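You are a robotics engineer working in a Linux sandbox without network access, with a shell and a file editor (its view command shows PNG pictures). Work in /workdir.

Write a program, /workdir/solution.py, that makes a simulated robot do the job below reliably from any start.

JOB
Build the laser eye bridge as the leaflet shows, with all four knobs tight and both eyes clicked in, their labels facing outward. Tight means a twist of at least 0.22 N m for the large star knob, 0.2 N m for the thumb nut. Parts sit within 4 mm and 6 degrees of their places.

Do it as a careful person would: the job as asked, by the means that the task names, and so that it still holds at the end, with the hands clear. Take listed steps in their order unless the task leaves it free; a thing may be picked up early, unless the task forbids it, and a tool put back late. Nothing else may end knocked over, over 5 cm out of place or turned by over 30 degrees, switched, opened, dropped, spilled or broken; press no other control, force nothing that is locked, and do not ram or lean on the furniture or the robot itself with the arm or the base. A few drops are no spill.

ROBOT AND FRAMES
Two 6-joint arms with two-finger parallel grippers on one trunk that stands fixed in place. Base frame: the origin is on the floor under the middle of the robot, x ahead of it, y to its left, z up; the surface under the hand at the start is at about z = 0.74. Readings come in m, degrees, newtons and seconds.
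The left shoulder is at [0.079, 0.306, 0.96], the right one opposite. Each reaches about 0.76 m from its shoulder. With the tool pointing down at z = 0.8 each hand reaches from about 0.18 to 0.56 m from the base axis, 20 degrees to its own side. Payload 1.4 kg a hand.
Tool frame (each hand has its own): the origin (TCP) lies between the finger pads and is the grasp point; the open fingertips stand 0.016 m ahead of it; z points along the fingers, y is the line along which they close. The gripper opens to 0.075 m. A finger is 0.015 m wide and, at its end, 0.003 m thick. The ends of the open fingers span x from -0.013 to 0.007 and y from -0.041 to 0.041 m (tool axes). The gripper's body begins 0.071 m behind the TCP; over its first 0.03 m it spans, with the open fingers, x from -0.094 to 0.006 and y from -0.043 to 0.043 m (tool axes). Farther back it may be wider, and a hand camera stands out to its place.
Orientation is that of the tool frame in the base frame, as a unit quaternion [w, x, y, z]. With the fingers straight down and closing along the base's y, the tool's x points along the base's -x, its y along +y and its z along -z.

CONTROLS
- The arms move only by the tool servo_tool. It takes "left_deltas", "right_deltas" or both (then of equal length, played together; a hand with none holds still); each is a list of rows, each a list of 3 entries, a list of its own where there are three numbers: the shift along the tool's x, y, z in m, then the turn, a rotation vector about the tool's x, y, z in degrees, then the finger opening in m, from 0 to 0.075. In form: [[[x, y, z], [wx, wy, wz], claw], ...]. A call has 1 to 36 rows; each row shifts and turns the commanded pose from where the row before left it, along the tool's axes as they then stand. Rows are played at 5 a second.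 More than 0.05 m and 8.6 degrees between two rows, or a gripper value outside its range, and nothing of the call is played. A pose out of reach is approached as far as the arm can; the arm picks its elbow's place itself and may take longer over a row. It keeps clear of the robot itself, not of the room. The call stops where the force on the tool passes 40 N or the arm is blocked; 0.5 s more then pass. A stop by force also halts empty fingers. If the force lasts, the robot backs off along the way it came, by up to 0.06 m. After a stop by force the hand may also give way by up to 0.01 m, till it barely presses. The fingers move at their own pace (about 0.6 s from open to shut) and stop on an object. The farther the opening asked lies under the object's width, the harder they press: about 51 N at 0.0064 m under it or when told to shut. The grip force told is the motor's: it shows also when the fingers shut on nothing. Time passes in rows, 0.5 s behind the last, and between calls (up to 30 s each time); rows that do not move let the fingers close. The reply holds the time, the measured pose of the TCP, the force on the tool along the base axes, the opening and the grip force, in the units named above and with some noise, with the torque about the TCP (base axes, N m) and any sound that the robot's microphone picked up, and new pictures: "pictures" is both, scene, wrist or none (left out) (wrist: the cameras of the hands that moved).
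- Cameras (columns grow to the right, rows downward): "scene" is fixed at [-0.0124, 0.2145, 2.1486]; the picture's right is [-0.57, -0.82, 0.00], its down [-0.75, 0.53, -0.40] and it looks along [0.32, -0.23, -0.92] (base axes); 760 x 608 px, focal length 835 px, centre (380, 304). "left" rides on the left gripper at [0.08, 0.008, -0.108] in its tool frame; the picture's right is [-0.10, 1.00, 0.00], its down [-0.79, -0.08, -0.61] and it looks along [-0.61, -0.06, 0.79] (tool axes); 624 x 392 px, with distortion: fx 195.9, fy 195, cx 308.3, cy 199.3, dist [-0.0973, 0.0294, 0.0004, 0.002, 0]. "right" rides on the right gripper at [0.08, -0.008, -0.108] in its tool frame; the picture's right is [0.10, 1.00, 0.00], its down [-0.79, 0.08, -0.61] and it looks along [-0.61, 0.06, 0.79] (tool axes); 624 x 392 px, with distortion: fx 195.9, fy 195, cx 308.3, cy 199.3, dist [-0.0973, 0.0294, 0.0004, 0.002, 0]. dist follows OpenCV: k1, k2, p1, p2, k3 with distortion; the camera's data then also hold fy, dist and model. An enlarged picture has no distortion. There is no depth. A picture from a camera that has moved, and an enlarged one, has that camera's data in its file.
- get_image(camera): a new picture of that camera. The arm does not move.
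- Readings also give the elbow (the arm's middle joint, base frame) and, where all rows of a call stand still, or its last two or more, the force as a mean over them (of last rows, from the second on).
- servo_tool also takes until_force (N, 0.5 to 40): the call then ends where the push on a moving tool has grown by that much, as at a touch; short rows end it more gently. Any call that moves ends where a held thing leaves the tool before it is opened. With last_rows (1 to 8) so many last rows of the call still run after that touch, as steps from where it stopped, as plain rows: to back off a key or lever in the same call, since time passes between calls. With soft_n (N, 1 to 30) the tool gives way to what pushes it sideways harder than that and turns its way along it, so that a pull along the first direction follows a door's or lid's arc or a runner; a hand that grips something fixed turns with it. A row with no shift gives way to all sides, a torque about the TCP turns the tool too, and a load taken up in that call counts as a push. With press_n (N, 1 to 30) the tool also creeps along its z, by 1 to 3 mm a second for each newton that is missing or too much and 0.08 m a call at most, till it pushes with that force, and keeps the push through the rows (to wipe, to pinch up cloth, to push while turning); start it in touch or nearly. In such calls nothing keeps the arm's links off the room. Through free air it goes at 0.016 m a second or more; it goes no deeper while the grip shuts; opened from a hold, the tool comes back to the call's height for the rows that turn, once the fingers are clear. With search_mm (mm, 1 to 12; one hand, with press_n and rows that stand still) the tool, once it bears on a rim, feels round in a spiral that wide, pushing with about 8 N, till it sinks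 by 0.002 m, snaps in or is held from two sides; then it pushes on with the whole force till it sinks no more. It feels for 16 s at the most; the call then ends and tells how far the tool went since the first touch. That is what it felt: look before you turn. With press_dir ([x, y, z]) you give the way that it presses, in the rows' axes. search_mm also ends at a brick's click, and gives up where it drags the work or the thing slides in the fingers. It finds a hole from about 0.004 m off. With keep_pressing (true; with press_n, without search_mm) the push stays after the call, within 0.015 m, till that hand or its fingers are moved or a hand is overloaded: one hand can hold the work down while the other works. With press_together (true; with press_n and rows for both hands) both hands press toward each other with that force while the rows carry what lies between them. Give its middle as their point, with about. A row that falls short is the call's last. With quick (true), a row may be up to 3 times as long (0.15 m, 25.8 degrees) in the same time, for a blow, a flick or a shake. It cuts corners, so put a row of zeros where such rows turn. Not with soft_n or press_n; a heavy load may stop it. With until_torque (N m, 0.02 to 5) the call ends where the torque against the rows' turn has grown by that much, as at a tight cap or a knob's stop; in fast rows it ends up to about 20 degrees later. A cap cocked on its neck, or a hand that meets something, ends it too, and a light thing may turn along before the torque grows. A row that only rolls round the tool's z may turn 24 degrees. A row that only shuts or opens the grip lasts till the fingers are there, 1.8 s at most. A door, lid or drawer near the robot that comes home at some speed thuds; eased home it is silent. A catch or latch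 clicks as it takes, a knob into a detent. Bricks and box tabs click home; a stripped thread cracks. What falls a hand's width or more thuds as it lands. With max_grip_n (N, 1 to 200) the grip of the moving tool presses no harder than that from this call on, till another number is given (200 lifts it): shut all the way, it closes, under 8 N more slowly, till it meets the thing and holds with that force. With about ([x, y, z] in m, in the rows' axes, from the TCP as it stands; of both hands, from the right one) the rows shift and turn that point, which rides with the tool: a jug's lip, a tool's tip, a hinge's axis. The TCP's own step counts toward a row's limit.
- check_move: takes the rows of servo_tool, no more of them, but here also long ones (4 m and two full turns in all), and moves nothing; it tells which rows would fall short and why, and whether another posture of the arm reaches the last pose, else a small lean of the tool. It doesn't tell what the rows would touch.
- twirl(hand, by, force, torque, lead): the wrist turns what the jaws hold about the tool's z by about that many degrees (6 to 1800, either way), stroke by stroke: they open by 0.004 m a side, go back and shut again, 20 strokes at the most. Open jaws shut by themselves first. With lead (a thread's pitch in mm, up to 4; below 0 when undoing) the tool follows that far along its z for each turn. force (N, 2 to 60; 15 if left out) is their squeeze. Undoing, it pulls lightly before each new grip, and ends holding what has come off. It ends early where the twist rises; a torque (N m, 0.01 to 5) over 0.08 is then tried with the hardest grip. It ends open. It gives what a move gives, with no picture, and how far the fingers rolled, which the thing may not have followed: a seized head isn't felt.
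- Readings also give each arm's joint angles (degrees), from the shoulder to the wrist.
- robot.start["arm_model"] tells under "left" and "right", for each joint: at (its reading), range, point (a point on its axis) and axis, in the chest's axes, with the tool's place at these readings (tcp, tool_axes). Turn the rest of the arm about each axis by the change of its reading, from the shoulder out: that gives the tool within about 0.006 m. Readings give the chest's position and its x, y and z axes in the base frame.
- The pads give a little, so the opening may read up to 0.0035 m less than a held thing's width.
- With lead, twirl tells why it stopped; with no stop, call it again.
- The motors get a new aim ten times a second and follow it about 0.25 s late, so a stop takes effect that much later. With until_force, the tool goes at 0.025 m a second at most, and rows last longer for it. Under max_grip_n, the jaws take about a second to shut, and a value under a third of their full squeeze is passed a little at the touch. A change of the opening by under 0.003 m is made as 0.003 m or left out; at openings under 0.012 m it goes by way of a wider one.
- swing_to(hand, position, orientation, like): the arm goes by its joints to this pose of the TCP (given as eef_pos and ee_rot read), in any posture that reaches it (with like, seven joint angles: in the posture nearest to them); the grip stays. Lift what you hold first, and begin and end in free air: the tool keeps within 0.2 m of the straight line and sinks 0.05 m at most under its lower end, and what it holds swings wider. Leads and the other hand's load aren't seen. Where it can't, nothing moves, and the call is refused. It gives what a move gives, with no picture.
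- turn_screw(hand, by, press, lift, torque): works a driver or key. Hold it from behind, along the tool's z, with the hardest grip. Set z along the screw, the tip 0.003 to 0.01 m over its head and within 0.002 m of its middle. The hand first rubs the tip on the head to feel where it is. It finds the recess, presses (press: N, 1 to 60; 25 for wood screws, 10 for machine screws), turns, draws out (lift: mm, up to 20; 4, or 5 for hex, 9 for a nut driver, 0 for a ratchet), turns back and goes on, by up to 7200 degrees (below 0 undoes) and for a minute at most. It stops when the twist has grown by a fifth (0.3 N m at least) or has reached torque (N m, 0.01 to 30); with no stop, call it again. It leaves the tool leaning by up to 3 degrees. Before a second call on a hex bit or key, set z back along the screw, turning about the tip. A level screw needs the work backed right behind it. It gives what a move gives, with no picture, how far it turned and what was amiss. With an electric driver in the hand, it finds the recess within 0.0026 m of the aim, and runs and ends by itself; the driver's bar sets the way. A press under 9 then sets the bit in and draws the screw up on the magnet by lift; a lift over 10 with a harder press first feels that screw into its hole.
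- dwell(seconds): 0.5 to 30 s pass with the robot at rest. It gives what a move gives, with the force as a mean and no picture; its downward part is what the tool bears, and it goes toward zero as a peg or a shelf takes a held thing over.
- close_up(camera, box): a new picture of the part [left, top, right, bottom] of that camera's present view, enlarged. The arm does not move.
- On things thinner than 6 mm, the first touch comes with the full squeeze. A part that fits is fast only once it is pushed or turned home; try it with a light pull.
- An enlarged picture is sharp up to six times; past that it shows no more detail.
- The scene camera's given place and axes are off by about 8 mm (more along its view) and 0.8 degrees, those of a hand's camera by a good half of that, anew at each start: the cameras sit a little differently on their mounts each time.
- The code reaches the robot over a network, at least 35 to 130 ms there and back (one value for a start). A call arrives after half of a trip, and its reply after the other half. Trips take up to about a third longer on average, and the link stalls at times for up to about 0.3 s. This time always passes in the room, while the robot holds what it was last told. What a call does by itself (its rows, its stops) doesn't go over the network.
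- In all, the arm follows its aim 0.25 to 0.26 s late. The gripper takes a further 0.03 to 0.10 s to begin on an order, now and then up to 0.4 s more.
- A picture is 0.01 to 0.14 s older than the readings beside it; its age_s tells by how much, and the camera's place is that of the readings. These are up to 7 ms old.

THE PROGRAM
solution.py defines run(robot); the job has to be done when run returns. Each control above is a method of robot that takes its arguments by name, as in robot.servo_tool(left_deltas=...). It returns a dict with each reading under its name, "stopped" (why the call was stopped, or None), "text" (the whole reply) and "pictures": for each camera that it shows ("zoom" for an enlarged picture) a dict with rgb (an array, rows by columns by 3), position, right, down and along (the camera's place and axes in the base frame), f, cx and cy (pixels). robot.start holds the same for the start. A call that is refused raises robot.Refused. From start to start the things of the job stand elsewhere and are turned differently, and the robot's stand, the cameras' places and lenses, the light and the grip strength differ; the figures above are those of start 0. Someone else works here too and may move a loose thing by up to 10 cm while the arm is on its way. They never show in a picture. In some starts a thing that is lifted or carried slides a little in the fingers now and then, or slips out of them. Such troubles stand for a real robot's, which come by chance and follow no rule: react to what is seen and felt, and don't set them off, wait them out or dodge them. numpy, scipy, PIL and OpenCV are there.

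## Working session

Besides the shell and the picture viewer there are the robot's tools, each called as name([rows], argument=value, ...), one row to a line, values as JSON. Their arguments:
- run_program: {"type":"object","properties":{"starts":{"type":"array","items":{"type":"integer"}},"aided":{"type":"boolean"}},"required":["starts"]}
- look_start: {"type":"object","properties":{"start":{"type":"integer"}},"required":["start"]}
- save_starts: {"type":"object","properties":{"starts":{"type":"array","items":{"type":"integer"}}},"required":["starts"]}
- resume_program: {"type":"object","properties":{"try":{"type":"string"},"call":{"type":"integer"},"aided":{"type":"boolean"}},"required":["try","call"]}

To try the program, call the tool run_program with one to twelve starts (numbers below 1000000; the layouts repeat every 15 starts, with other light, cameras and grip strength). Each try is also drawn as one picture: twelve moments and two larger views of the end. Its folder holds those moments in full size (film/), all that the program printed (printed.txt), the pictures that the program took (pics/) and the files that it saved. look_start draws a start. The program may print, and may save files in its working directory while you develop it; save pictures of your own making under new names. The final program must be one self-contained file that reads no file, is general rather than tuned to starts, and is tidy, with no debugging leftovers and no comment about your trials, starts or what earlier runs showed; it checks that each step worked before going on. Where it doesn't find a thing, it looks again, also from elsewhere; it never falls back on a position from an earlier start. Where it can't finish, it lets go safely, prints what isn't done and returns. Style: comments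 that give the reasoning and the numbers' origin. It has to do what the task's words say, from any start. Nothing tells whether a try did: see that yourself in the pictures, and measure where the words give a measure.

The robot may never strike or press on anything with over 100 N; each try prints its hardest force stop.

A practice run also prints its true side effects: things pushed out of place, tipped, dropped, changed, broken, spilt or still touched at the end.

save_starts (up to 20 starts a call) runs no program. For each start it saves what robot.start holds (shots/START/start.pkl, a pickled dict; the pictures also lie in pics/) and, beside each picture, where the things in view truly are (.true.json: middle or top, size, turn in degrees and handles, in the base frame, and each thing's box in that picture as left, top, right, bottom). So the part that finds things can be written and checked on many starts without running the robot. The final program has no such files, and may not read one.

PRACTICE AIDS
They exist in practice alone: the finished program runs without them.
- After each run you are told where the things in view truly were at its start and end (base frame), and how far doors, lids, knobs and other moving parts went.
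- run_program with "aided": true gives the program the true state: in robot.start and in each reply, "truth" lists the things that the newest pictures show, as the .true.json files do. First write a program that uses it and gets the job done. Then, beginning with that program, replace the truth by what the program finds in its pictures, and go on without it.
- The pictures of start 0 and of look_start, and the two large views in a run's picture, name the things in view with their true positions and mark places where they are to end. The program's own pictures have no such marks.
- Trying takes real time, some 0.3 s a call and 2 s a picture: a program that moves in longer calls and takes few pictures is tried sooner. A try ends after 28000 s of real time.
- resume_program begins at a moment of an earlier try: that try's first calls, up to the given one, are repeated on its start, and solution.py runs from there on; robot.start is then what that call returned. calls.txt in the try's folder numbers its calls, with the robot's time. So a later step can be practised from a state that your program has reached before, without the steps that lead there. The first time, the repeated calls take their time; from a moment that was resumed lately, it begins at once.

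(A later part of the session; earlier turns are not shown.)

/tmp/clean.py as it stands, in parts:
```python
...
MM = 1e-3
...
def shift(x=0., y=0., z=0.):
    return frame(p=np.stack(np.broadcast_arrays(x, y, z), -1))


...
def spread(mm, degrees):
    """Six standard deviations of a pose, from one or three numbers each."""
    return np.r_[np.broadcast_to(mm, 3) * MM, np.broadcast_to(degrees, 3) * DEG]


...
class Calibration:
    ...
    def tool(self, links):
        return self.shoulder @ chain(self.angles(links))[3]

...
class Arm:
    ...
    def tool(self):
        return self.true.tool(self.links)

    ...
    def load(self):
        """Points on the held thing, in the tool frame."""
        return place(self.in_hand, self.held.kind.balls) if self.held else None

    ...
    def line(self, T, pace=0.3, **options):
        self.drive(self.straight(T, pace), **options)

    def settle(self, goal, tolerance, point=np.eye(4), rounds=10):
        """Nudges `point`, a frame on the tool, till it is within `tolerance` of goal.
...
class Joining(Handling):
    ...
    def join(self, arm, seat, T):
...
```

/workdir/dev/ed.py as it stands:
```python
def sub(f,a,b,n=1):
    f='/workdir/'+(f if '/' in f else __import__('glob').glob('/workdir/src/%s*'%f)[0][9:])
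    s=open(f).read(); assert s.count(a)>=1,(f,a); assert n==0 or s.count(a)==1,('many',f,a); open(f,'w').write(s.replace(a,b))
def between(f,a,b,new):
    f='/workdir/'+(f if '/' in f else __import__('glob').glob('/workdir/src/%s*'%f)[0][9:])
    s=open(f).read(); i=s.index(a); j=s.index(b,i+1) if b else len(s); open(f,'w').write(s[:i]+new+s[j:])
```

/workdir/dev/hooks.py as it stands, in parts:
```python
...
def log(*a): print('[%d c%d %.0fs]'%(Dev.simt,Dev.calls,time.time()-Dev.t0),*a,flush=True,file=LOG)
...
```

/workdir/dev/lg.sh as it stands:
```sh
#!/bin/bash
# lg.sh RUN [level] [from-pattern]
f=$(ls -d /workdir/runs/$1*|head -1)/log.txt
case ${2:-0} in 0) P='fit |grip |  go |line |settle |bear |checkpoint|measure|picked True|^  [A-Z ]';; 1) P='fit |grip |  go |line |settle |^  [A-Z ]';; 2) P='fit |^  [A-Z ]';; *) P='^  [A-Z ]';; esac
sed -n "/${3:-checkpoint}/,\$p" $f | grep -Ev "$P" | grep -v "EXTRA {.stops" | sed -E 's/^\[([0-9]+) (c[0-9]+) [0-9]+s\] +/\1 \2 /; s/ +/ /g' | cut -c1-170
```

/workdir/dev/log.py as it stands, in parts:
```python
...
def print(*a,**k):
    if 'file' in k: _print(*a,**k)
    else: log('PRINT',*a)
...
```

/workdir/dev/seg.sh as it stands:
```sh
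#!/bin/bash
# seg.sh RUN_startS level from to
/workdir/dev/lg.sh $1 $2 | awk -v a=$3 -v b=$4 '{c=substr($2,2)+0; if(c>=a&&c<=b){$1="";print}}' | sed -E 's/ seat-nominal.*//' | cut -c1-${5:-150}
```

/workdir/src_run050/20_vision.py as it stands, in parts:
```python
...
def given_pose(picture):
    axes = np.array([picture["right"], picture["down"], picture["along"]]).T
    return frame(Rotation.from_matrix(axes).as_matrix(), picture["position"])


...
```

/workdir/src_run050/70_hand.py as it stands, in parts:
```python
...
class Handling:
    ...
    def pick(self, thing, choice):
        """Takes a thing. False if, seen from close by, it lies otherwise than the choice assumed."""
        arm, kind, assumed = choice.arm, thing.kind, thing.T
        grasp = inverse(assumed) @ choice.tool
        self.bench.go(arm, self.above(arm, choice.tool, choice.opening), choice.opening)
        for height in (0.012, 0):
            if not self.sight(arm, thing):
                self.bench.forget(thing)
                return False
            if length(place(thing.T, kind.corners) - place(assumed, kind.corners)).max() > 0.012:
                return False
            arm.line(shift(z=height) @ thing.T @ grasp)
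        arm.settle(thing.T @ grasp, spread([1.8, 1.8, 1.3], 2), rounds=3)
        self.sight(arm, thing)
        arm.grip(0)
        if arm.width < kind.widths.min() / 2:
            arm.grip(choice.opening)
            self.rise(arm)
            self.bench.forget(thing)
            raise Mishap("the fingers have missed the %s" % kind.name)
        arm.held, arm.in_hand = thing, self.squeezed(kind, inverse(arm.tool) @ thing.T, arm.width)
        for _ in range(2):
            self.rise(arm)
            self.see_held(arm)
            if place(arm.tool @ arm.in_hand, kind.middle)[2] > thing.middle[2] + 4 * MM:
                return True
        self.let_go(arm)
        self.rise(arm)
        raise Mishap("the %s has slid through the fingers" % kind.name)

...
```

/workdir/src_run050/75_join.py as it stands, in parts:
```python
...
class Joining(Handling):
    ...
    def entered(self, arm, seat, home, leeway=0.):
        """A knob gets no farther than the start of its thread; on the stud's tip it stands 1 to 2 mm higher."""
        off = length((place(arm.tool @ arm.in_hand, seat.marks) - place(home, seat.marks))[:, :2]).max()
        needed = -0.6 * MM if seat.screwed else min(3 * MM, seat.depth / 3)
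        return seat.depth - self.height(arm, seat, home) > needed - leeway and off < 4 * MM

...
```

```bash
cd /workdir && cat dev/at.py; ls runs/050_start89 | grep -v "^[df][0-9]\|^ck" ; python - <<'EOF'
import cv2,numpy as np
I=[cv2.resize(cv2.imread('/workdir/runs/050_start89/d%04d.jpg'%n),(624,392)) for n in (22,23,24,26,27,28)]
cv2.imwrite('/workdir/v.png',np.vstack([np.hstack(I[:3]),np.hstack(I[3:])]))
EOF
grep -E "PICK reflector" runs/050_start89/log.txt | cut -c1-200; grep -E " c(91|103|107|108|109|110|111|112|113) " runs/050_start89/log.txt | cut -c1-200
```

```text
# at.py RUN:call[:k] ... -> v.png of the debug pictures logged at these calls
import sys,re,glob,cv2,numpy as np
I=[]
for a in sys.argv[1:]:
    run,c,*k=a.split(':');d=glob.glob('/workdir/runs/%s*'%run.replace('_','_start'))[0];k=[int(x) for x in k]+[0,0]
    L=[l for l in open(d+'/log.txt') if ' c%s '%c in l[:16] and ' pic ' in l];l=L[k[0]];print(a,re.sub(r'^\[.*?\] +','',l).strip())
    I.append(cv2.resize(cv2.imread('%s/d%04d.jpg'%(d,int(l.split()[-1])+k[1])),(624,392)))
c=3 if len(I)>4 else 2
while len(I)%c: I.append(0*I[0])
im=np.vstack([np.hstack(I[i:i+c]) for i in range(0,len(I),c)])
cv2.imwrite('/workdir/v.png',cv2.resize(im,None,fx=.8,fy=.8,interpolation=cv2.INTER_AREA))
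calls.txt
film
film.png
log.txt
pics
printed.txt
solution.py
[154 c77 339s] PICK reflector strip [ 700.87 -532.82  747.97] right cost 9.6 tilt 45 open 42 pinch [55. -0. 16.]
[635 c532 916s] PICK reflector strip [308.25  80.55 748.38] right cost 2.5 tilt 20 open 42 pinch [-0.  0. 16.]
[176 c91 360s]   go right [  7.  39.  97.  36. -44. -81.] err [-0.15 -0.07 -0.56  0.04  0.43  0.23] 7s
[188 c107 389s]    bear 2.5 err [-0.17 -5.02 -0.09 | -0.35 0.05 0.01] F [3.5, -3.5, 1.9] tw 0.37 w 23.1 
[190 c108 391s]    bear 2.5 err [-0.23 5.40 0.05 | 0.49 -0.21 0.52] F [-2.8, 2.1, 2.7] tw -0.05 w 23.1 
[192 c109 393s]    bear 2.5 err [0.67 -4.60 0.13 | -0.34 -0.03 -0.34] F [2.8, -3.2, 0.5] tw 0.44 w 23.1 
[195 c110 395s]    bear 2.5 err [-2.00 5.74 -0.45 | 0.54 0.35 0.47] F [-3.6, 2.1, 3.1] tw -0.03 w 23.1 
[197 c111 397s]    bear 2.5 err [4.39 0.67 0.05 | 0.23 -0.97 0.09] F [4.9, 0.2, 0.2] tw 0.06 w 23.1 
[199 c112 399s]    bear 2.5 err [-5.62 0.68 -0.19 | 0.01 1.17 0.09] F [-4.2, 1.2, 4.5] tw -0.04 w 23.1 
[201 c113 400s]    bear 2.5 err [-0.52 0.39 0.06 | -0.17 0.20 0.03] F [4.7, -1.6, 0.5] tw 0.06 w 23.1 
[201 c113 400s]   feel [-0.61 0.34 -0.12 | -0.17 0.20 0.03]
```

View /workdir/v.png

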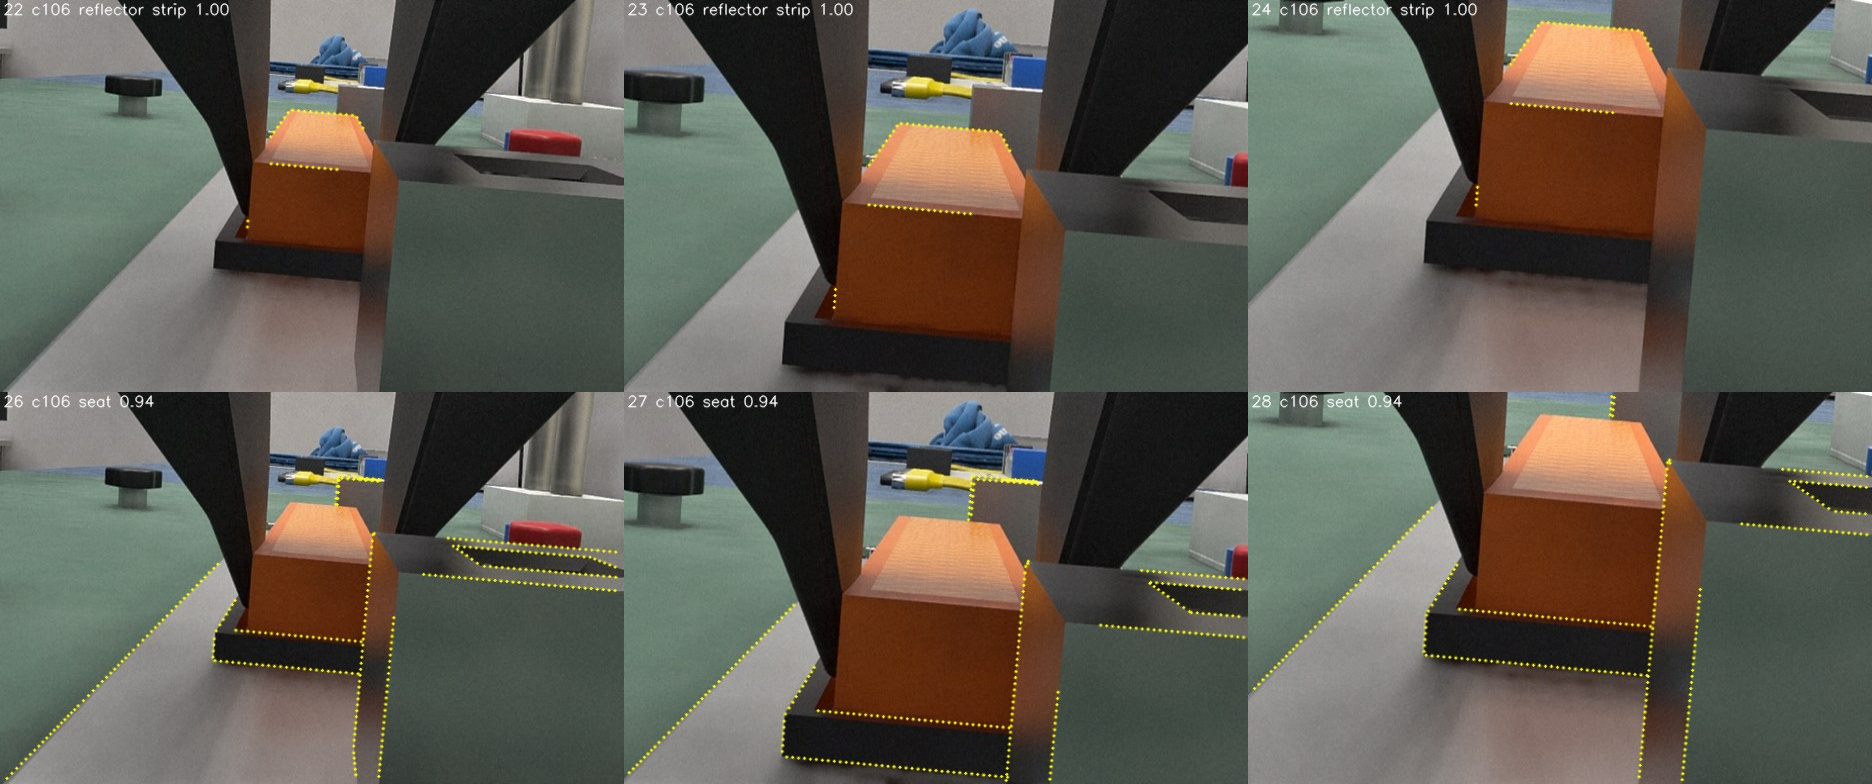

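```bash
cd /workdir && python - <<'EOF'
import glob,re,numpy as np
for d in sorted(glob.glob('runs/03[4-9]*/log.txt')+glob.glob('runs/04[26]*/log.txt')+glob.glob('runs/05*/log.txt')):
    out=[]
    for l in open(d):
        m=re.search(r'part-home \[(.*?) \| (.*?)\] depth 4.8',l)
        if m:
            a=np.array(m[1].split(),float);b=np.array(m[2].split(),float);h=a[2]+abs(b[0])*55*np.pi/180
            if h<7: out.append('%.1f'%h)
    if len(out)!=1 or float(out[0])>1.6: print(d[5:16],' '.join(out[:14]))
EOF
dev/seg.sh 050_start89 1 594 812 150 | grep -v "bear\|votes\|measure\|checkpoint" | head -40
```

```text
034_start33 1.8
034_start34 2.6
034_start36 2.0
035_start38 3.1
035_start39 2.8
035_start42 2.2
035_start44 4.2 4.6 4.6 3.7 3.9 4.5 5.1 4.4 4.5 5.3 3.9 3.5 3.9 3.6
035_start45 2.5
036_start40 
036_start42 
036_start44 
037_start50 
037_start51 
037_start52 
037_start54 
037_start55 
037_start57 
037_start59 
037_start62 
037_start63 
037_start64 
038_start52 7.0 1.6
038_start57 1.7
039_start50 2.3
039_start51 3.0
039_start55 2.5
039_start56 2.7
039_start58 1.7
039_start59 1.7
039_start64 2.4
042_start65 2.8
042_start67 2.4
046_start72 3.1
046_start74 2.9
046_start76 2.0
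046_start78 2.7
046_start79 1.9
050_start83 3.0
050_start85 2.7
050_start89 4.0 3.6 3.5 3.8 3.8 3.8 3.6 3.7 3.5 3.4 4.2 4.3 4.8 4.5
 c594 scan scene
 c594 PICK post [619.24 226.11 812.56] left cost 4.9 tilt 65 open 37 pinch [ 0. -0. 88.]
 c605 picked True moved [1.17 -1.96 -0.12 | -0.32 -0.16 0.00] in hand pinch [ 1.24 0.91 86.52]
 c628 gauge post -0.2 [-0.02 -0.60 1.19 | -0.06 0.04 -1.03]
 c630 scan scene
 c630 PICK post [619.66 166.11 812.23] left cost 1.4 tilt 40 open 37 pinch [ 0. 0. 88.]
 c640 picked True moved [1.22 -2.20 0.20 | -0.08 -0.09 -0.00] in hand pinch [-0.12 0.38 86.59]
 c671 gauge post -0.2 [1.01 -0.69 0.52 | 0.01 -0.11 -0.36]
 c673 scan scene
 c673 PICK spacer [ 369.01 -108.03 750.05] right cost 0.9 tilt 25 open 41 pinch [ 0. 0. 13.]
 c685 picked True moved [3.89 2.40 -1.83 | -0.11 -0.13 3.40] in hand pinch [-0.1 -0.22 14.6 ]
 c707 gauge spacer -0.4 [1.99 1.52 -0.04 | 0.01 0.32 1.34]
 c709 scan scene
 c709 PICK spacer [574.67 78.15 749.72] left cost 1.4 tilt 40 open 41 pinch [ 0. -0. 13.]
 c721 picked True moved [1.59 -1.68 -1.53 | -0.31 -0.10 -0.41] in hand pinch [-0.79 0.56 11.97]
 c744 gauge spacer 0.0 [1.00 -1.86 -0.17 | -0.21 0.08 0.34]
 c746 scan scene
 c746 PICK cross bar [ 649.68 -140.57 747.05] right cost 2.7 tilt 45 open 26 pinch [-45. -0. 28.]
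 c759 picked True moved [2.31 -0.60 0.41 | -0.19 -0.47 0.16] in hand pinch [-44.89 0.03 27.91]
 c794 gauge cross bar 0.0 [2.95 1.31 -0.06 | 0.10 0.38 0.10]
 c796 scan scene
 c796 PICK star knob [274.47 -38.18 756.88] right cost 1.1 tilt 25 open 53 pinch [-0. 0. 21.]
 c801 SIGHT star knob False [0.00 0.00 0.00 | 0.00 0.00 0.00] pic 0
 c801 picked False moved [2.83 3.62 0.23 | 0.00 -0.03 -0.19] in hand pinch
 c803 scan scene
 c806 scan scene
 c810 scan left +star knob [285. -29. 758.] up[-0.7 0.4 0.5]
 c810 PICK star knob [343.23 197.34 758.18] right cost 1.4 tilt 40 open 53 pinch [-0. -0. 21.]
```

```bash
cd /workdir && cat > dev/crop.py <<'EOF'
# crop.py RUN x y z radius(px) fromcall tocall : crops of all wide scene pictures round a point
import sys,glob,json,cv2,numpy as np,re
run=sys.argv[1];p=np.array(sys.argv[2:5],float);r=int(sys.argv[5]);a,b=int(sys.argv[6]),int(sys.argv[7]);I=[]
for f in sorted(glob.glob('/workdir/runs/%s/pics/*_scene.png'%run),key=lambda f:int(f.split('/')[-1].split('_')[0])):
    n=int(f.split('/')[-1].split('_')[0])
    if not a<=n<=b: continue
    d=json.load(open(f[:-4]+'.json'));v=p-d['position'];z=v@d['along'];u=int(d['cx']+d['f']*(v@d['right'])/z);w=int(d['cy']+d['f']*(v@d['down'])/z)
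    im=cv2.copyMakeBorder(cv2.imread(f),r,r,r,r,0)[w:w+2*r,u:u+2*r];im=cv2.resize(im,(260,260),interpolation=cv2.INTER_CUBIC);cv2.putText(im,str(n),(3,14),0,.5,(255,255,255));I.append(im)
c=min(5,len(I))
while len(I)%c: I.append(0*I[0])
cv2.imwrite('/workdir/v.png',np.vstack([np.hstack(I[i:i+c]) for i in range(0,len(I),c)]))
EOF
ls runs/050_start89/pics | grep scene.png | tr '\n' ' '; python dev/crop.py 050_start89 .285 -.04 .75 40 70 810
```

```text
000_scene.png 003_scene.png 074_scene.png 089_scene.png 092_scene.png 1045_scene.png 1218_scene.png 1254_scene.png 1285_scene.png 1443_scene.png 1703_scene.png 1707_scene.png 1733_scene.png 1784_scene.png 1790_scene.png 1815_scene.png 1840_scene.png 572_scene.png 612_scene.png 634_scene.png 635_scene.png 672_scene.png 716_scene.png 753_scene.png 790_scene.png 841_scene.png 847_scene.png 850_scene.png 
```

View /workdir/v.png

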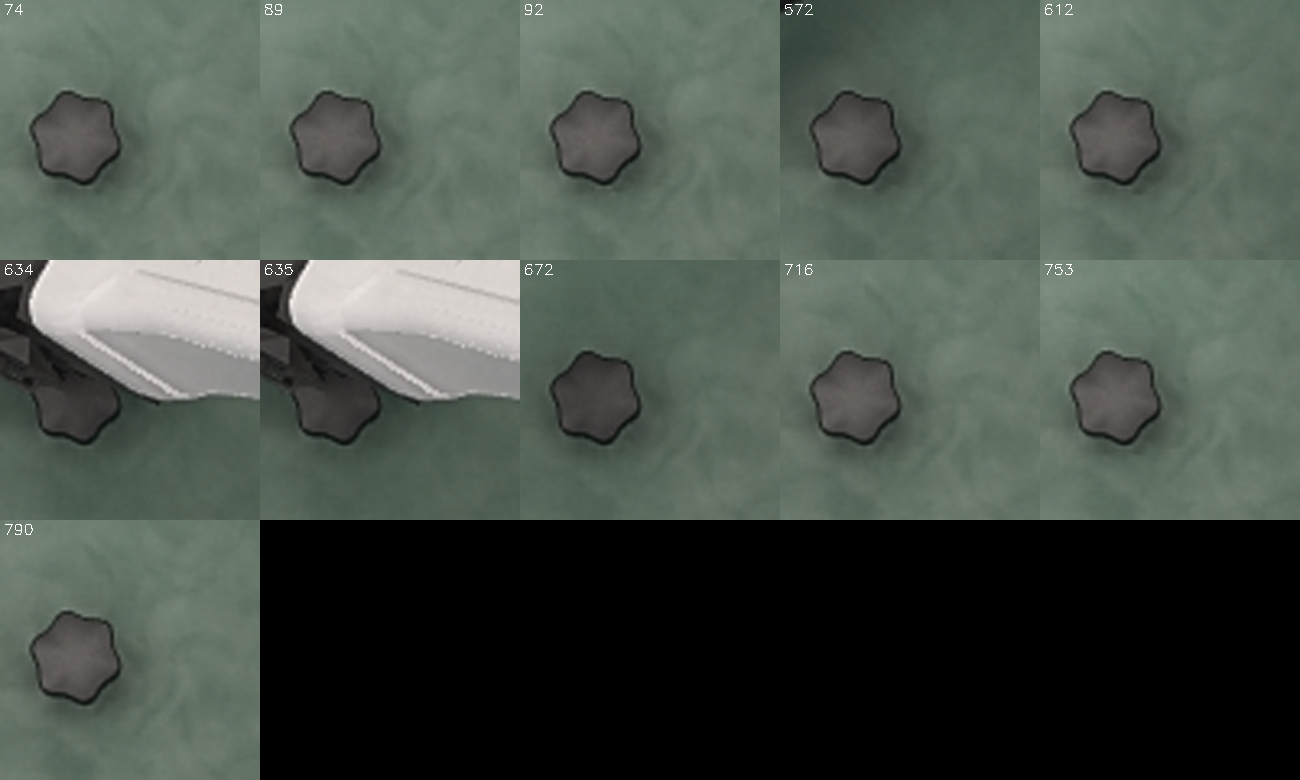

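```bash
cd /workdir && grep -E " c(79[6-9]|80[01]) " runs/050_start89/log.txt | cut -c1-200; python dev/at.py 050_89:798 050_89:799 050_89:801 050_89:801:-1 2>&1 | tail -3
```

```text
[936 c796 1203s]   scan scene
[936 c796 1205s] PICK star knob [274.47 -38.18 756.88] right cost 1.1 tilt 25 open 53 pinch [-0.  0. 21.]
[944 c798 1208s]    grip 53.2 -> 53.3 0.0 moved [-0.33 0.41 0.00 | 0.00 -0.03 0.12]
[944 c798 1208s]   go right [ 44.  24. 119.  30. -24. -77.] err [ 0.29 -0.22  1.43  0.2   0.94  0.06] 8s
[944 c799 1208s]     fit star knob q 0.98 n 218 [2.84 3.64 -0.01 | 0.04 -0.06 -0.19] pic 667
[945 c800 1209s]    line  err [3.10 4.10 1.44 | 0.91 -0.24 -0.23] F [-3.1, -2.0, 1.1] sag [ 0.64  0.27 -0.27 -1.24 -0.06  1.2 ]
[945 c801 1210s]     fit star knob q 0.05 n 9 [1.79 3.78 0.63 | -0.11 0.01 0.68] pic 668
[945 c801 1210s]     fit star knob q 0.12 n 24 [0.99 3.48 -2.62 | 1.36 -5.50 -2.81] pic 669
[945 c801 1210s]   SIGHT star knob False [0.00 0.00 0.00 | 0.00 0.00 0.00] pic 0
[945 c801 1210s]   picked False moved [2.83 3.62 0.23 | 0.00 -0.03 -0.19] in hand pinch 
[945 c801 1210s] === checkpoint 801 star knob
    L=[l for l in open(d+'/log.txt') if ' c%s '%c in l[:16] and ' pic ' in l];l=L[k[0]];print(a,re.sub(r'^\[.*?\] +','',l).strip())
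                                                                                ~^^^^^^
IndexError: list index out of range
```

```bash
cd /workdir && python dev/at.py 050_89:799 050_89:801 2>&1 | tail -3; grep -nE "^ *(79[6-9]|80[01])\b" runs/050_start89/calls.txt | cut -c1-260; grep -E " c(79[0-5]) " runs/050_start89/log.txt | grep -v fit | cut -c1-200
```

```text
050_89:799 fit star knob q 0.98 n 218 [2.84 3.64 -0.01 | 0.04 -0.06 -0.19] pic 667
050_89:801 fit star knob q 0.05 n 9 [1.79 3.78 0.63 | -0.11 0.01 0.68] pic 668
796:796 936.1 s get_image
797:797 942.8 s servo_tool
798:798 944.0 s servo_tool
799:799 944.0 s close_up
800:800 945.6 s servo_tool
801:801 945.7 s close_up
[931 c791 1197s]    grip 18.5 -> 18.3 0.0 moved [-0.00 -0.12 -0.10 | -0.04 0.01 -0.01]
[931 c794 1201s]   gauge cross bar 0.0 [2.95 1.31 -0.06 | 0.10 0.38 0.10]
[936 c795 1203s]    line  err [-1.71 -1.10 -7.20 | -0.44 1.04 -0.09] F [2.3, -0.4, -0.4] sag [ 0.7   0.18  0.37 -0.8   0.88  1.16]
[936 c795 1203s] === checkpoint 795 star knob
```

View /workdir/v.png

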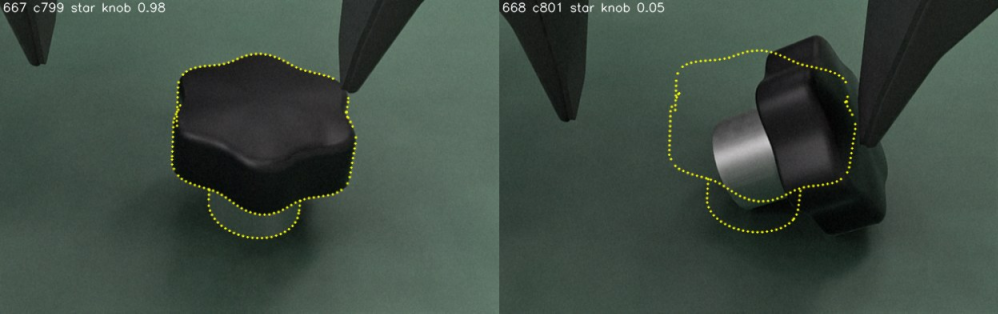

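```bash
cd /workdir && cat > /tmp/e3.py <<'EOF'
exec(open('/workdir/dev/ed.py').read())
sub('75','min(3 * MM, seat.depth / 3)','min(3 * MM, seat.depth / 4)')
sub('70','''            arm.line(shift(z=height) @ thing.T @ grasp)
        arm.settle(thing.T @ grasp,''','''            goal = thing.T @ grasp              # first sideways, so that no finger comes down on the thing
            arm.settle(shift(z=arm.tool[2, 3] - goal[2, 3]) @ goal, spread([3, 3, 5], 3), rounds=2)
            arm.line(shift(z=height) @ goal)
        arm.settle(thing.T @ grasp,''')
EOF
python /tmp/e3.py; dev/seg.sh 050_start87 2 662 790 150 | grep -v "bear\|votes\|checkpoint\|grip" | head -70
```

```text
 c662 line err [-3.80 0.49 -5.22 | 0.12 0.49 -0.33] F [-0.5, -0.9, -2.5] sag [-0.25 0.03 -0.63 0.42 -0.16 -0.27]
 c663 scan scene
 c663 PICK hanger [464.83 -92.44 759.34] right cost 7.4 tilt 60 open 47 pinch [ 0. -0. 54.]
 c664 go left [52. 5. 96. 69. 1. 7.] err [-0.32 -0.09 -1.39 0.98 -0.23 -0.38] 6s
 c666 go right [ 12. 58. 64. 65. -61. -98.] err [-0.48 1.29 -1.89 1.7 0.39 -0.6 ] 12s
 c668 line err [1.23 1.49 6.66 | 0.40 -0.14 -0.15] F [0.6, -0.4, 1.3] sag [ 0.34 -0.73 1.45 -1.12 -0.35 0.41]
 c670 line err [-0.39 0.40 3.46 | 0.16 0.11 0.15] F [0.0, 0.0, 1.0] sag [ 0.34 -0.78 1.12 -0.84 -0.39 0.32]
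 c672 settle [-0.39 0.40 3.46 | 0.16 0.11 0.15] -> [-0.78 -0.16 -0.59 | -0.70 -0.25 0.10] True 2
 c675 line err [2.29 0.33 7.49 | 0.11 -0.51 0.06] F [3.1, 0.3, -3.1] sag [ 0.35 -1.21 1.21 -0.75 -0.33 0.87]
 c676 picked True moved [-2.13 -0.30 0.06 | 0.26 0.60 0.01] in hand pinch [-2.35 0.13 54.27]
 c677 go right [ 27. 39. 68. 32. -52. -44.] err [-0.32 -0.79 1.25 -0.7 -0.8 0.31] 4s
 c679 line err [-0.31 0.02 -3.49 | -0.29 0.10 0.09] F [1.0, -0.4, 1.2] sag [ 0.35 -0.71 0.23 -0.52 -0.15 0.58]
 c681 measure: part-home [-8.18 0.90 26.73 | 0.41 -0.31 0.02] depth 12.5
 c682 line err [1.13 1.06 0.59 | -0.27 -0.32 -0.18] F [-7.1, -2.9, -1.3] sag [ 0.4 -0.68 0. -0.52 0.01 0.58]
 c683 settle [1.16 1.05 0.57 | -0.27 -0.32 -0.18] -> [-0.49 0.12 -1.03 | -0.58 -0.10 0.07] True 1
 c686 PRINT Step not done, as the hanger cannot be made out in the hand; trying again.
 c688 line err [-0.31 -1.58 3.42 | -0.27 -0.04 -0.26] F [-0.2, -0.4, -2.4] sag [ 0.4 -0.79 -0.17 0.11 0.23 0.56]
 c689 go right [ 27. 39. 67. 32. -52. -44.] err [-0.2 -0.2 0.13 -0.15 -0.34 0.05] 1s
 c691 line err [0.16 -0.69 -4.27 | -0.20 0.22 0.06] F [0.2, -1.1, 0.3] sag [ 0.44 -0.6 -0.19 0.15 0.34 0.47]
 c693 measure: part-home [-8.54 1.53 27.56 | 0.22 -0.51 0.07] depth 12.5
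 c694 line err [-0.64 -0.33 -0.36 | 0.15 -0.06 -0.02] F [-6.0, -1.9, -0.5] sag [ 0.43 -0.67 -0. -0.25 0.32 0.51]
 c695 settle [-0.64 -0.33 -0.35 | 0.15 -0.06 -0.02] -> [-0.42 -0.34 -0.60 | 0.14 -0.42 0.21] True 1
 c698 PRINT Step not done, as the hanger cannot be made out in the hand; trying again.
 c700 line err [-0.20 -0.65 0.23 | 0.00 -0.21 -0.01] F [-1.3, 0.1, -1.6] sag [ 0.43 -0.76 0.13 -0.33 0.32 0.56]
 c701 go right [ 27. 39. 67. 32. -52. -44.] err [-0.1 0.22 -0.21 0.15 0.07 0.04] 2s
 c703 line err [-1.34 -0.68 -1.47 | -0.29 0.36 0.14] F [1.2, -0.3, 0.9] sag [ 0.46 -0.79 0.19 -0.17 0.3 0.41]
 c705 measure: part-home [-6.42 0.65 24.78 | 0.34 -0.52 0.04] depth 12.5
 c706 line err [-0.07 1.16 2.47 | 0.21 -0.34 0.15] F [-6.1, -1.4, 0.2] sag [ 0.49 -0.86 0.19 -0.22 0.28 0.4 ]
 c707 settle [-0.07 1.17 2.48 | 0.21 -0.34 0.15] -> [-0.00 0.23 0.39 | -0.18 0.48 -0.66] True 1
 c710 measure: part-home [-0.12 1.03 15.34 | 1.80 -0.26 -1.30] depth 12.5
 c711 line err [-0.25 0.76 0.11 | 0.02 0.04 0.13] F [-4.0, -2.0, -0.4] sag [ 0.49 -0.86 0.1 -0.17 0.27 0.44]
 c712 settle [-0.26 0.76 0.11 | 0.02 0.04 0.13] -> [0.23 0.41 -0.56 | -0.10 -0.00 -0.06] True 1
 c714 measure: part-home [-0.28 0.48 17.13 | -0.73 -0.09 0.47] depth 12.5
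 c715 line False err [2.80 -0.01 0.59 | 0.12 0.00 -0.11] F [-7.8, -1.0, 0.6] sag [ 0.49 -0.86 0.19 -0.29 0.24 0.24]
 c718 measure: part-home [-0.80 0.26 11.93 | -1.07 -0.36 2.49] depth 12.5
 c725 feel [-0.60 1.37 -0.52 | 0.21 0.37 0.28]
 c727 measure: part-home [-0.69 2.62 11.69 | -1.56 -0.70 2.95] depth 12.5
 c728 line False err [0.76 0.25 0.28 | -0.05 0.02 0.07] F [3.0, 0.6, -1.9] sag [ 0.49 -0.86 0.19 -0.29 0.24 0.24]
 c730 measure: part-home [-0.95 1.22 23.96 | -1.12 0.44 1.31] depth 12.5
 c731 line err [-0.21 -0.44 0.13 | -0.02 0.13 -0.22] F [4.6, 2.2, -1.9] sag [ 0.48 -0.91 0.32 -0.36 0.24 0.42]
 c731 settle [-0.19 -0.45 0.13 | -0.02 0.13 -0.22] -> [-0.19 -0.45 0.13 | -0.02 0.13 -0.22] True 0
 c734 measure: part-home [-2.13 2.10 17.65 | 0.28 0.06 -0.73] depth 12.5
 c744 settle [1.47 -1.89 -1.15 | -0.10 -0.45 0.74] -> [0.93 0.17 1.98 | 0.47 0.68 0.76] False 10
 c746 measure: part-home [-2.30 -0.35 14.43 | -0.37 -0.32 -0.58] depth 12.5
 c756 settle [1.63 0.57 2.08 | 0.55 -0.07 0.58] -> [0.67 0.27 0.83 | 0.66 0.77 0.84] False 10
 c759 PRINT Step not done, as the hanger cannot be made out in the hand; trying again.
 c761 line err [-7.23 -2.91 -9.04 | -1.18 3.68 -0.03] F [0.6, 0.4, -2.0] sag [ 0.48 -0.79 -1.38 0.78 1.03 -0.38]
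 c762 go right [ 27. 39. 67. 33. -53. -47.] err [-0.01 -0.27 -0.78 1.09 0.83 -0.78] 2s
 c763 PRINT Step not done, as the hanger has slid in the fingers; trying again.
 c764 PUT hanger (481.4 -393.6 740.0 | -140.0 0.0 0.0)
 c765 go right [-27. 29. 118. -2. -55. -51.] err [ 0.23 1.19 -1.68 0.02 0.4 0.05] 6s
 c767 line err [2.25 -0.31 0.83 | 0.21 -0.54 0.21] F [0.0, -0.3, 1.0] sag [ 0.4 -0.97 0.4 0.31 -0.02 0.28]
 c767 settle [2.25 -0.31 0.83 | 0.21 -0.54 0.21] -> [2.25 -0.31 0.83 | 0.21 -0.54 0.21] True 0
 c773 line err [-1.67 0.47 0.74 | -0.22 -0.38 -0.06] F [1.9, -0.8, -1.2] sag [ 0.4 -1.13 0.66 0.07 -0.02 0.28]
 c774 put True [0.68 -2.56 0.39 | -0.14 -0.08 -0.65]
 c775 scan scene
 c775 PICK hanger [ 470.81 -382.38 760.32] right cost 2.6 tilt 45 open 65 pinch [ 0. -28. 11.]
 c777 go right [ 0. 29. 123. -5. 32. 40.] err [-0.26 -0.01 0.41 -0.94 -0.49 -0.15] 8s
 c779 line err [-1.80 0.55 -0.81 | -0.41 0.56 -0.05] F [-3.2, -0.5, 1.7] sag [ 0.43 -1.08 0.39 0.4 0.15 0.44]
 c781 line err [-1.33 0.29 -0.47 | 0.09 0.24 0.04] F [-2.4, -0.8, 1.8] sag [ 0.43 -1.1 0.43 0.46 0.12 0.44]
 c781 settle [-1.33 0.29 -0.47 | 0.09 0.24 0.04] -> [-1.33 0.29 -0.47 | 0.09 0.24 0.04] True 0
 c784 line err [-0.28 -0.20 -0.44 | -0.05 0.36 0.03] F [0.7, 0.0, -2.1] sag [ 0.43 -1.06 0.35 0.72 0.12 0.44]
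 c785 picked True moved [-0.14 1.56 -0.37 | -0.18 0.31 0.36] in hand pinch [ -0.01 -26.14 11.33]
 c786 go right [48. 37. 72. 36. 30. 38.] err [-0.21 -1.31 2.18 -0.56 -0.26 0.04] 5s
 c788 line err [-0.53 0.51 -2.26 | -0.14 0.20 0.05] F [-0.5, -0.7, -0.5] sag [ 0.39 -0.17 -1.18 0.82 0.36 0.5 ]
 c790 measure: part-home [-8.90 -0.19 25.33 | 0.07 -0.26 0.50] depth 12.5
```

```bash
cd /workdir && dev/seg.sh 050_start86 2 678 735 130 | grep -v "bear\|votes\|checkpoint\|line \|settle" | head -30; echo; grep -E " c(128[2-9]|129[0-4]) " runs/050_start80/log.txt | cut -c1-170; python dev/at.py 050_80:1285 050_80:1285:-1 050_80:1287 050_80:1294:-1
```

```text
 c678 picked True moved [-0.56 -0.90 1.50 | -0.20 0.06 -0.01] in hand pinch [-0.63 0.11 54. ]
 c679 go right [ 11. 38. 65. 64. -55. -68.] err [-0.29 -0.13 0.65 -0.54 0.5 0.3 ] 8s
 c683 measure: part-home [-6.23 -0.60 22.91 | -0.13 -0.63 0.21] depth 12.5
 c687 measure: part-home [-0.48 0.48 16.53 | -0.17 -1.05 0.46] depth 12.5
 c691 measure: part-home [-0.82 0.38 4.13 | -0.52 0.54 1.68] depth 12.5
 c694 grip 30.1 -> 30.7 0.1 moved [0.25 -0.17 0.01 | 0.03 -0.06 -0.02]
 c696 grip 38.6 -> 38.6 0.0 moved [-0.73 -0.08 -0.15 | -0.02 0.21 0.00]
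 c698 gauge hanger 12.3 [0.74 0.15 11.55 | -0.15 -0.15 1.40]
 c699 PRINT Step not done, as the hanger does not sit in its place; trying again.
 c701 scan scene
 c701 PICK hanger [487.87 -93.23 871.99] right cost 2.2 tilt 40 open 65 pinch [ 0. -28. 11.]
 c703 grip 65.2 -> 65.7 0.2 moved [0.16 -0.31 0.08 | -0.02 -0.04 -0.14]
 c703 go right [30. 22. 99. 25. 17. 26.] err [-0.19 -0.22 -0.74 0.88 -0.43 -0.21] 6s
 c704 SIGHT hanger True [1.98 -1.70 -11.01 | 0.13 -3.28 -1.16] pic 345
 c704 picked False moved [1.98 -1.70 -11.01 | 0.13 -3.28 -1.16] in hand pinch
 c705 scan scene
 c705 PICK hanger [488.73 -94.61 859.92] right cost 2.3 tilt 43 open 65 pinch [ -0. -28. 11.]
 c706 go right [ 30. 20. 103. 21. 20. 27.] err [-0.13 0.03 0.14 -0.27 -0.23 0.13] 4s
 c712 grip 0.0 -> 46.3 55.8 moved [-0.13 0.05 -0.14 | 0.07 0.03 -0.09]
 c714 picked True moved [0.54 0.09 0.39 | -0.11 0.10 0.16] in hand pinch [ -0.02 -27.88 10.57]
 c715 go right [30. 19. 99. 28. 18. 29.] err [-0.06 0.02 0.26 -0.39 -0.04 -0.11] 2s
 c719 measure: part-home [-8.35 1.26 24.30 | -0.26 0.21 -0.38] depth 12.5
 c724 measure: part-home [-0.45 -2.13 15.16 | 0.03 -0.44 0.13] depth 12.5
 c728 measure: part-home [-0.28 -0.36 16.21 | 0.57 -0.43 0.48] depth 12.5
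 c732 measure: part-home [0.00 0.02 7.15 | 0.17 0.86 0.59] depth 12.5
 c735 grip 49.8 -> 49.4 0.0 moved [0.00 0.00 0.00 | 0.00 0.00 0.00]

[2148 c1284 2759s]    settle [-7.70 -10.17 -14.66 | -2.88 1.69 -0.39] -> [-6.95 -11.03 -12.52 | -2.19 0.33 -0.60] False 3
[2148 c1285 2759s]     fit laser eye q 0.66 n 163 [-3.25 4.12 -0.11 | -1.00 -0.00 1.67] pic 504
[2148 c1285 2760s]   SIGHT laser eye True [-4.39 9.67 -3.00 | -1.65 -0.28 0.79] pic 505
[2150 c1286 2762s]    grip 0.0 -> 0.0 41.7 moved [-1.44 1.31 -0.46 | 0.46 0.11 0.90]
[2151 c1287 2763s]    grip 58.0 -> 58.1 0.1 moved [10.05 1.56 1.61 | -0.15 -2.31 -0.69]
[2154 c1289 2764s] PRINT Step not done, as the right hand did not get there (it fell short of its aim); trying again.
[2157 c1291 2766s]    line  err [2.67 1.48 0.76 | 0.01 -0.36 -0.15] F [0.3, 0.0, -2.5] sag [ 0.    0.07 -0.38  0.    0.33  0.09]
[2157 c1291 2766s] === checkpoint 1291 laser eye
[2157 c1292 2766s]   scan scene
[2157 c1292 2773s] PICK laser eye [345.31  71.37 747.32] right cost 7.6 tilt 40 open 58 pinch [-0.   4.5 43. ]
[2163 c1293 2775s]   go right [ 44.  34. 111.   3. -31. -37.] err [-0.2   0.5  -0.25 -0.21  0.58 -0.28] 6s
[2163 c1294 2776s]     fit laser eye q 0.54 n 127 [-4.45 -3.21 0.07 | 0.02 0.12 -0.50] pic 506
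[2163 c1294 2777s]   SIGHT laser eye True [-4.49 -7.80 3.02 | 0.10 0.27 -0.50] pic 507
050_80:1285 fit laser eye q 0.66 n 163 [-3.25 4.12 -0.11 | -1.00 -0.00 1.67] pic 504
050_80:1285:-1 SIGHT laser eye True [-4.39 9.67 -3.00 | -1.65 -0.28 0.79] pic 505Traceback (most recent call last):
  File "/workdir/dev/at.py", line 6, in <module>
    L=[l for l in open(d+'/log.txt') if ' c%s '%c in l[:16] and ' pic ' in l];l=L[k[0]];print(a,re.sub(r'^\[.*?\] +','',l).strip())
                                                                                ~^^^^^^
IndexError: list index out of range
```

```bash
cd /workdir && grep -E " c(127[2-9]|128[0-4]) " runs/050_start80/log.txt | cut -c1-190;  python dev/at.py 050_86:698:-1 050_86:698:-1:1 050_80:1278 050_80:1280 050_80:1285:-1 050_80:1294:-1
```

```text
[2123 c1272 2736s]    line  err [0.97 -0.71 -0.62 | 0.01 0.04 0.04] F [0.9, -0.2, -2.1] sag [ 0.03  0.03 -0.31  0.17 -0.02 -0.19]
[2123 c1273 2736s]     fit laser eye q 0.98 n 229 [-2.10 0.86 0.26 | -0.65 0.36 0.43] pic 501
[2123 c1273 2736s]   put True [-1.25 1.59 0.26 | -0.65 0.36 0.43]
[2123 c1273 2737s] === checkpoint 1273 laser eye
[2123 c1274 2737s]   scan scene
[2123 c1274 2743s] PICK laser eye [348.94  61.59 748.99] right cost 7.6 tilt 39 open 58 pinch [ 0.   4.5 43. ]
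[2133 c1275 2747s]   go left [52.  5. 96. 69.  1.  7.] err [-0.   -0.29  0.02  0.19 -0.19 -0.11] 10s
[2134 c1276 2747s]    grip 58.0 -> 58.1 0.0 moved [-0.03 0.20 -0.05 | -0.01 -0.04 0.01]
[2140 c1277 2750s]   go right [ 42.  34. 112.   4. -31. -38.] err [-0.79  0.84 -0.16 -1.39 -0.08 -0.27] 17s
[2140 c1278 2751s]     fit laser eye q 0.74 n 173 [1.34 -0.77 1.83 | -0.36 0.12 -0.18] pic 502
[2142 c1279 2753s]    line  err [-9.45 -2.46 -3.21 | -0.59 1.40 0.44] F [1.7, 0.2, 4.0] sag [-0.03 -1.11  0.2   0.51  0.62 -0.12]
[2142 c1280 2754s]     fit laser eye q 0.81 n 192 [-0.91 0.87 1.66 | 1.16 0.14 0.16] pic 503
[2145 c1281 2757s]    line  err [-7.70 -10.17 -14.66 | -2.88 1.69 -0.39] F [-0.9, -1.4, 7.5] sag [ 0.06 -0.4   0.43  1.    0.95 -0.17]
[2148 c1284 2759s]    settle [-7.70 -10.17 -14.66 | -2.88 1.69 -0.39] -> [-6.95 -11.03 -12.52 | -2.19 0.33 -0.60] False 3
050_86:698:-1 fit hanger q 0.64 n 31 [0.45 0.45 -0.17 | -0.14 -0.14 1.63] pic 342
050_86:698:-1:1 fit hanger q 0.64 n 31 [0.45 0.45 -0.17 | -0.14 -0.14 1.63] pic 342
050_80:1278 fit laser eye q 0.74 n 173 [1.34 -0.77 1.83 | -0.36 0.12 -0.18] pic 502
050_80:1280 fit laser eye q 0.81 n 192 [-0.91 0.87 1.66 | 1.16 0.14 0.16] pic 503
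050_80:1285:-1 SIGHT laser eye True [-4.39 9.67 -3.00 | -1.65 -0.28 0.79] pic 505
050_80:1294:-1 SIGHT laser eye True [-4.49 -7.80 3.02 | 0.10 0.27 -0.50] pic 507
```

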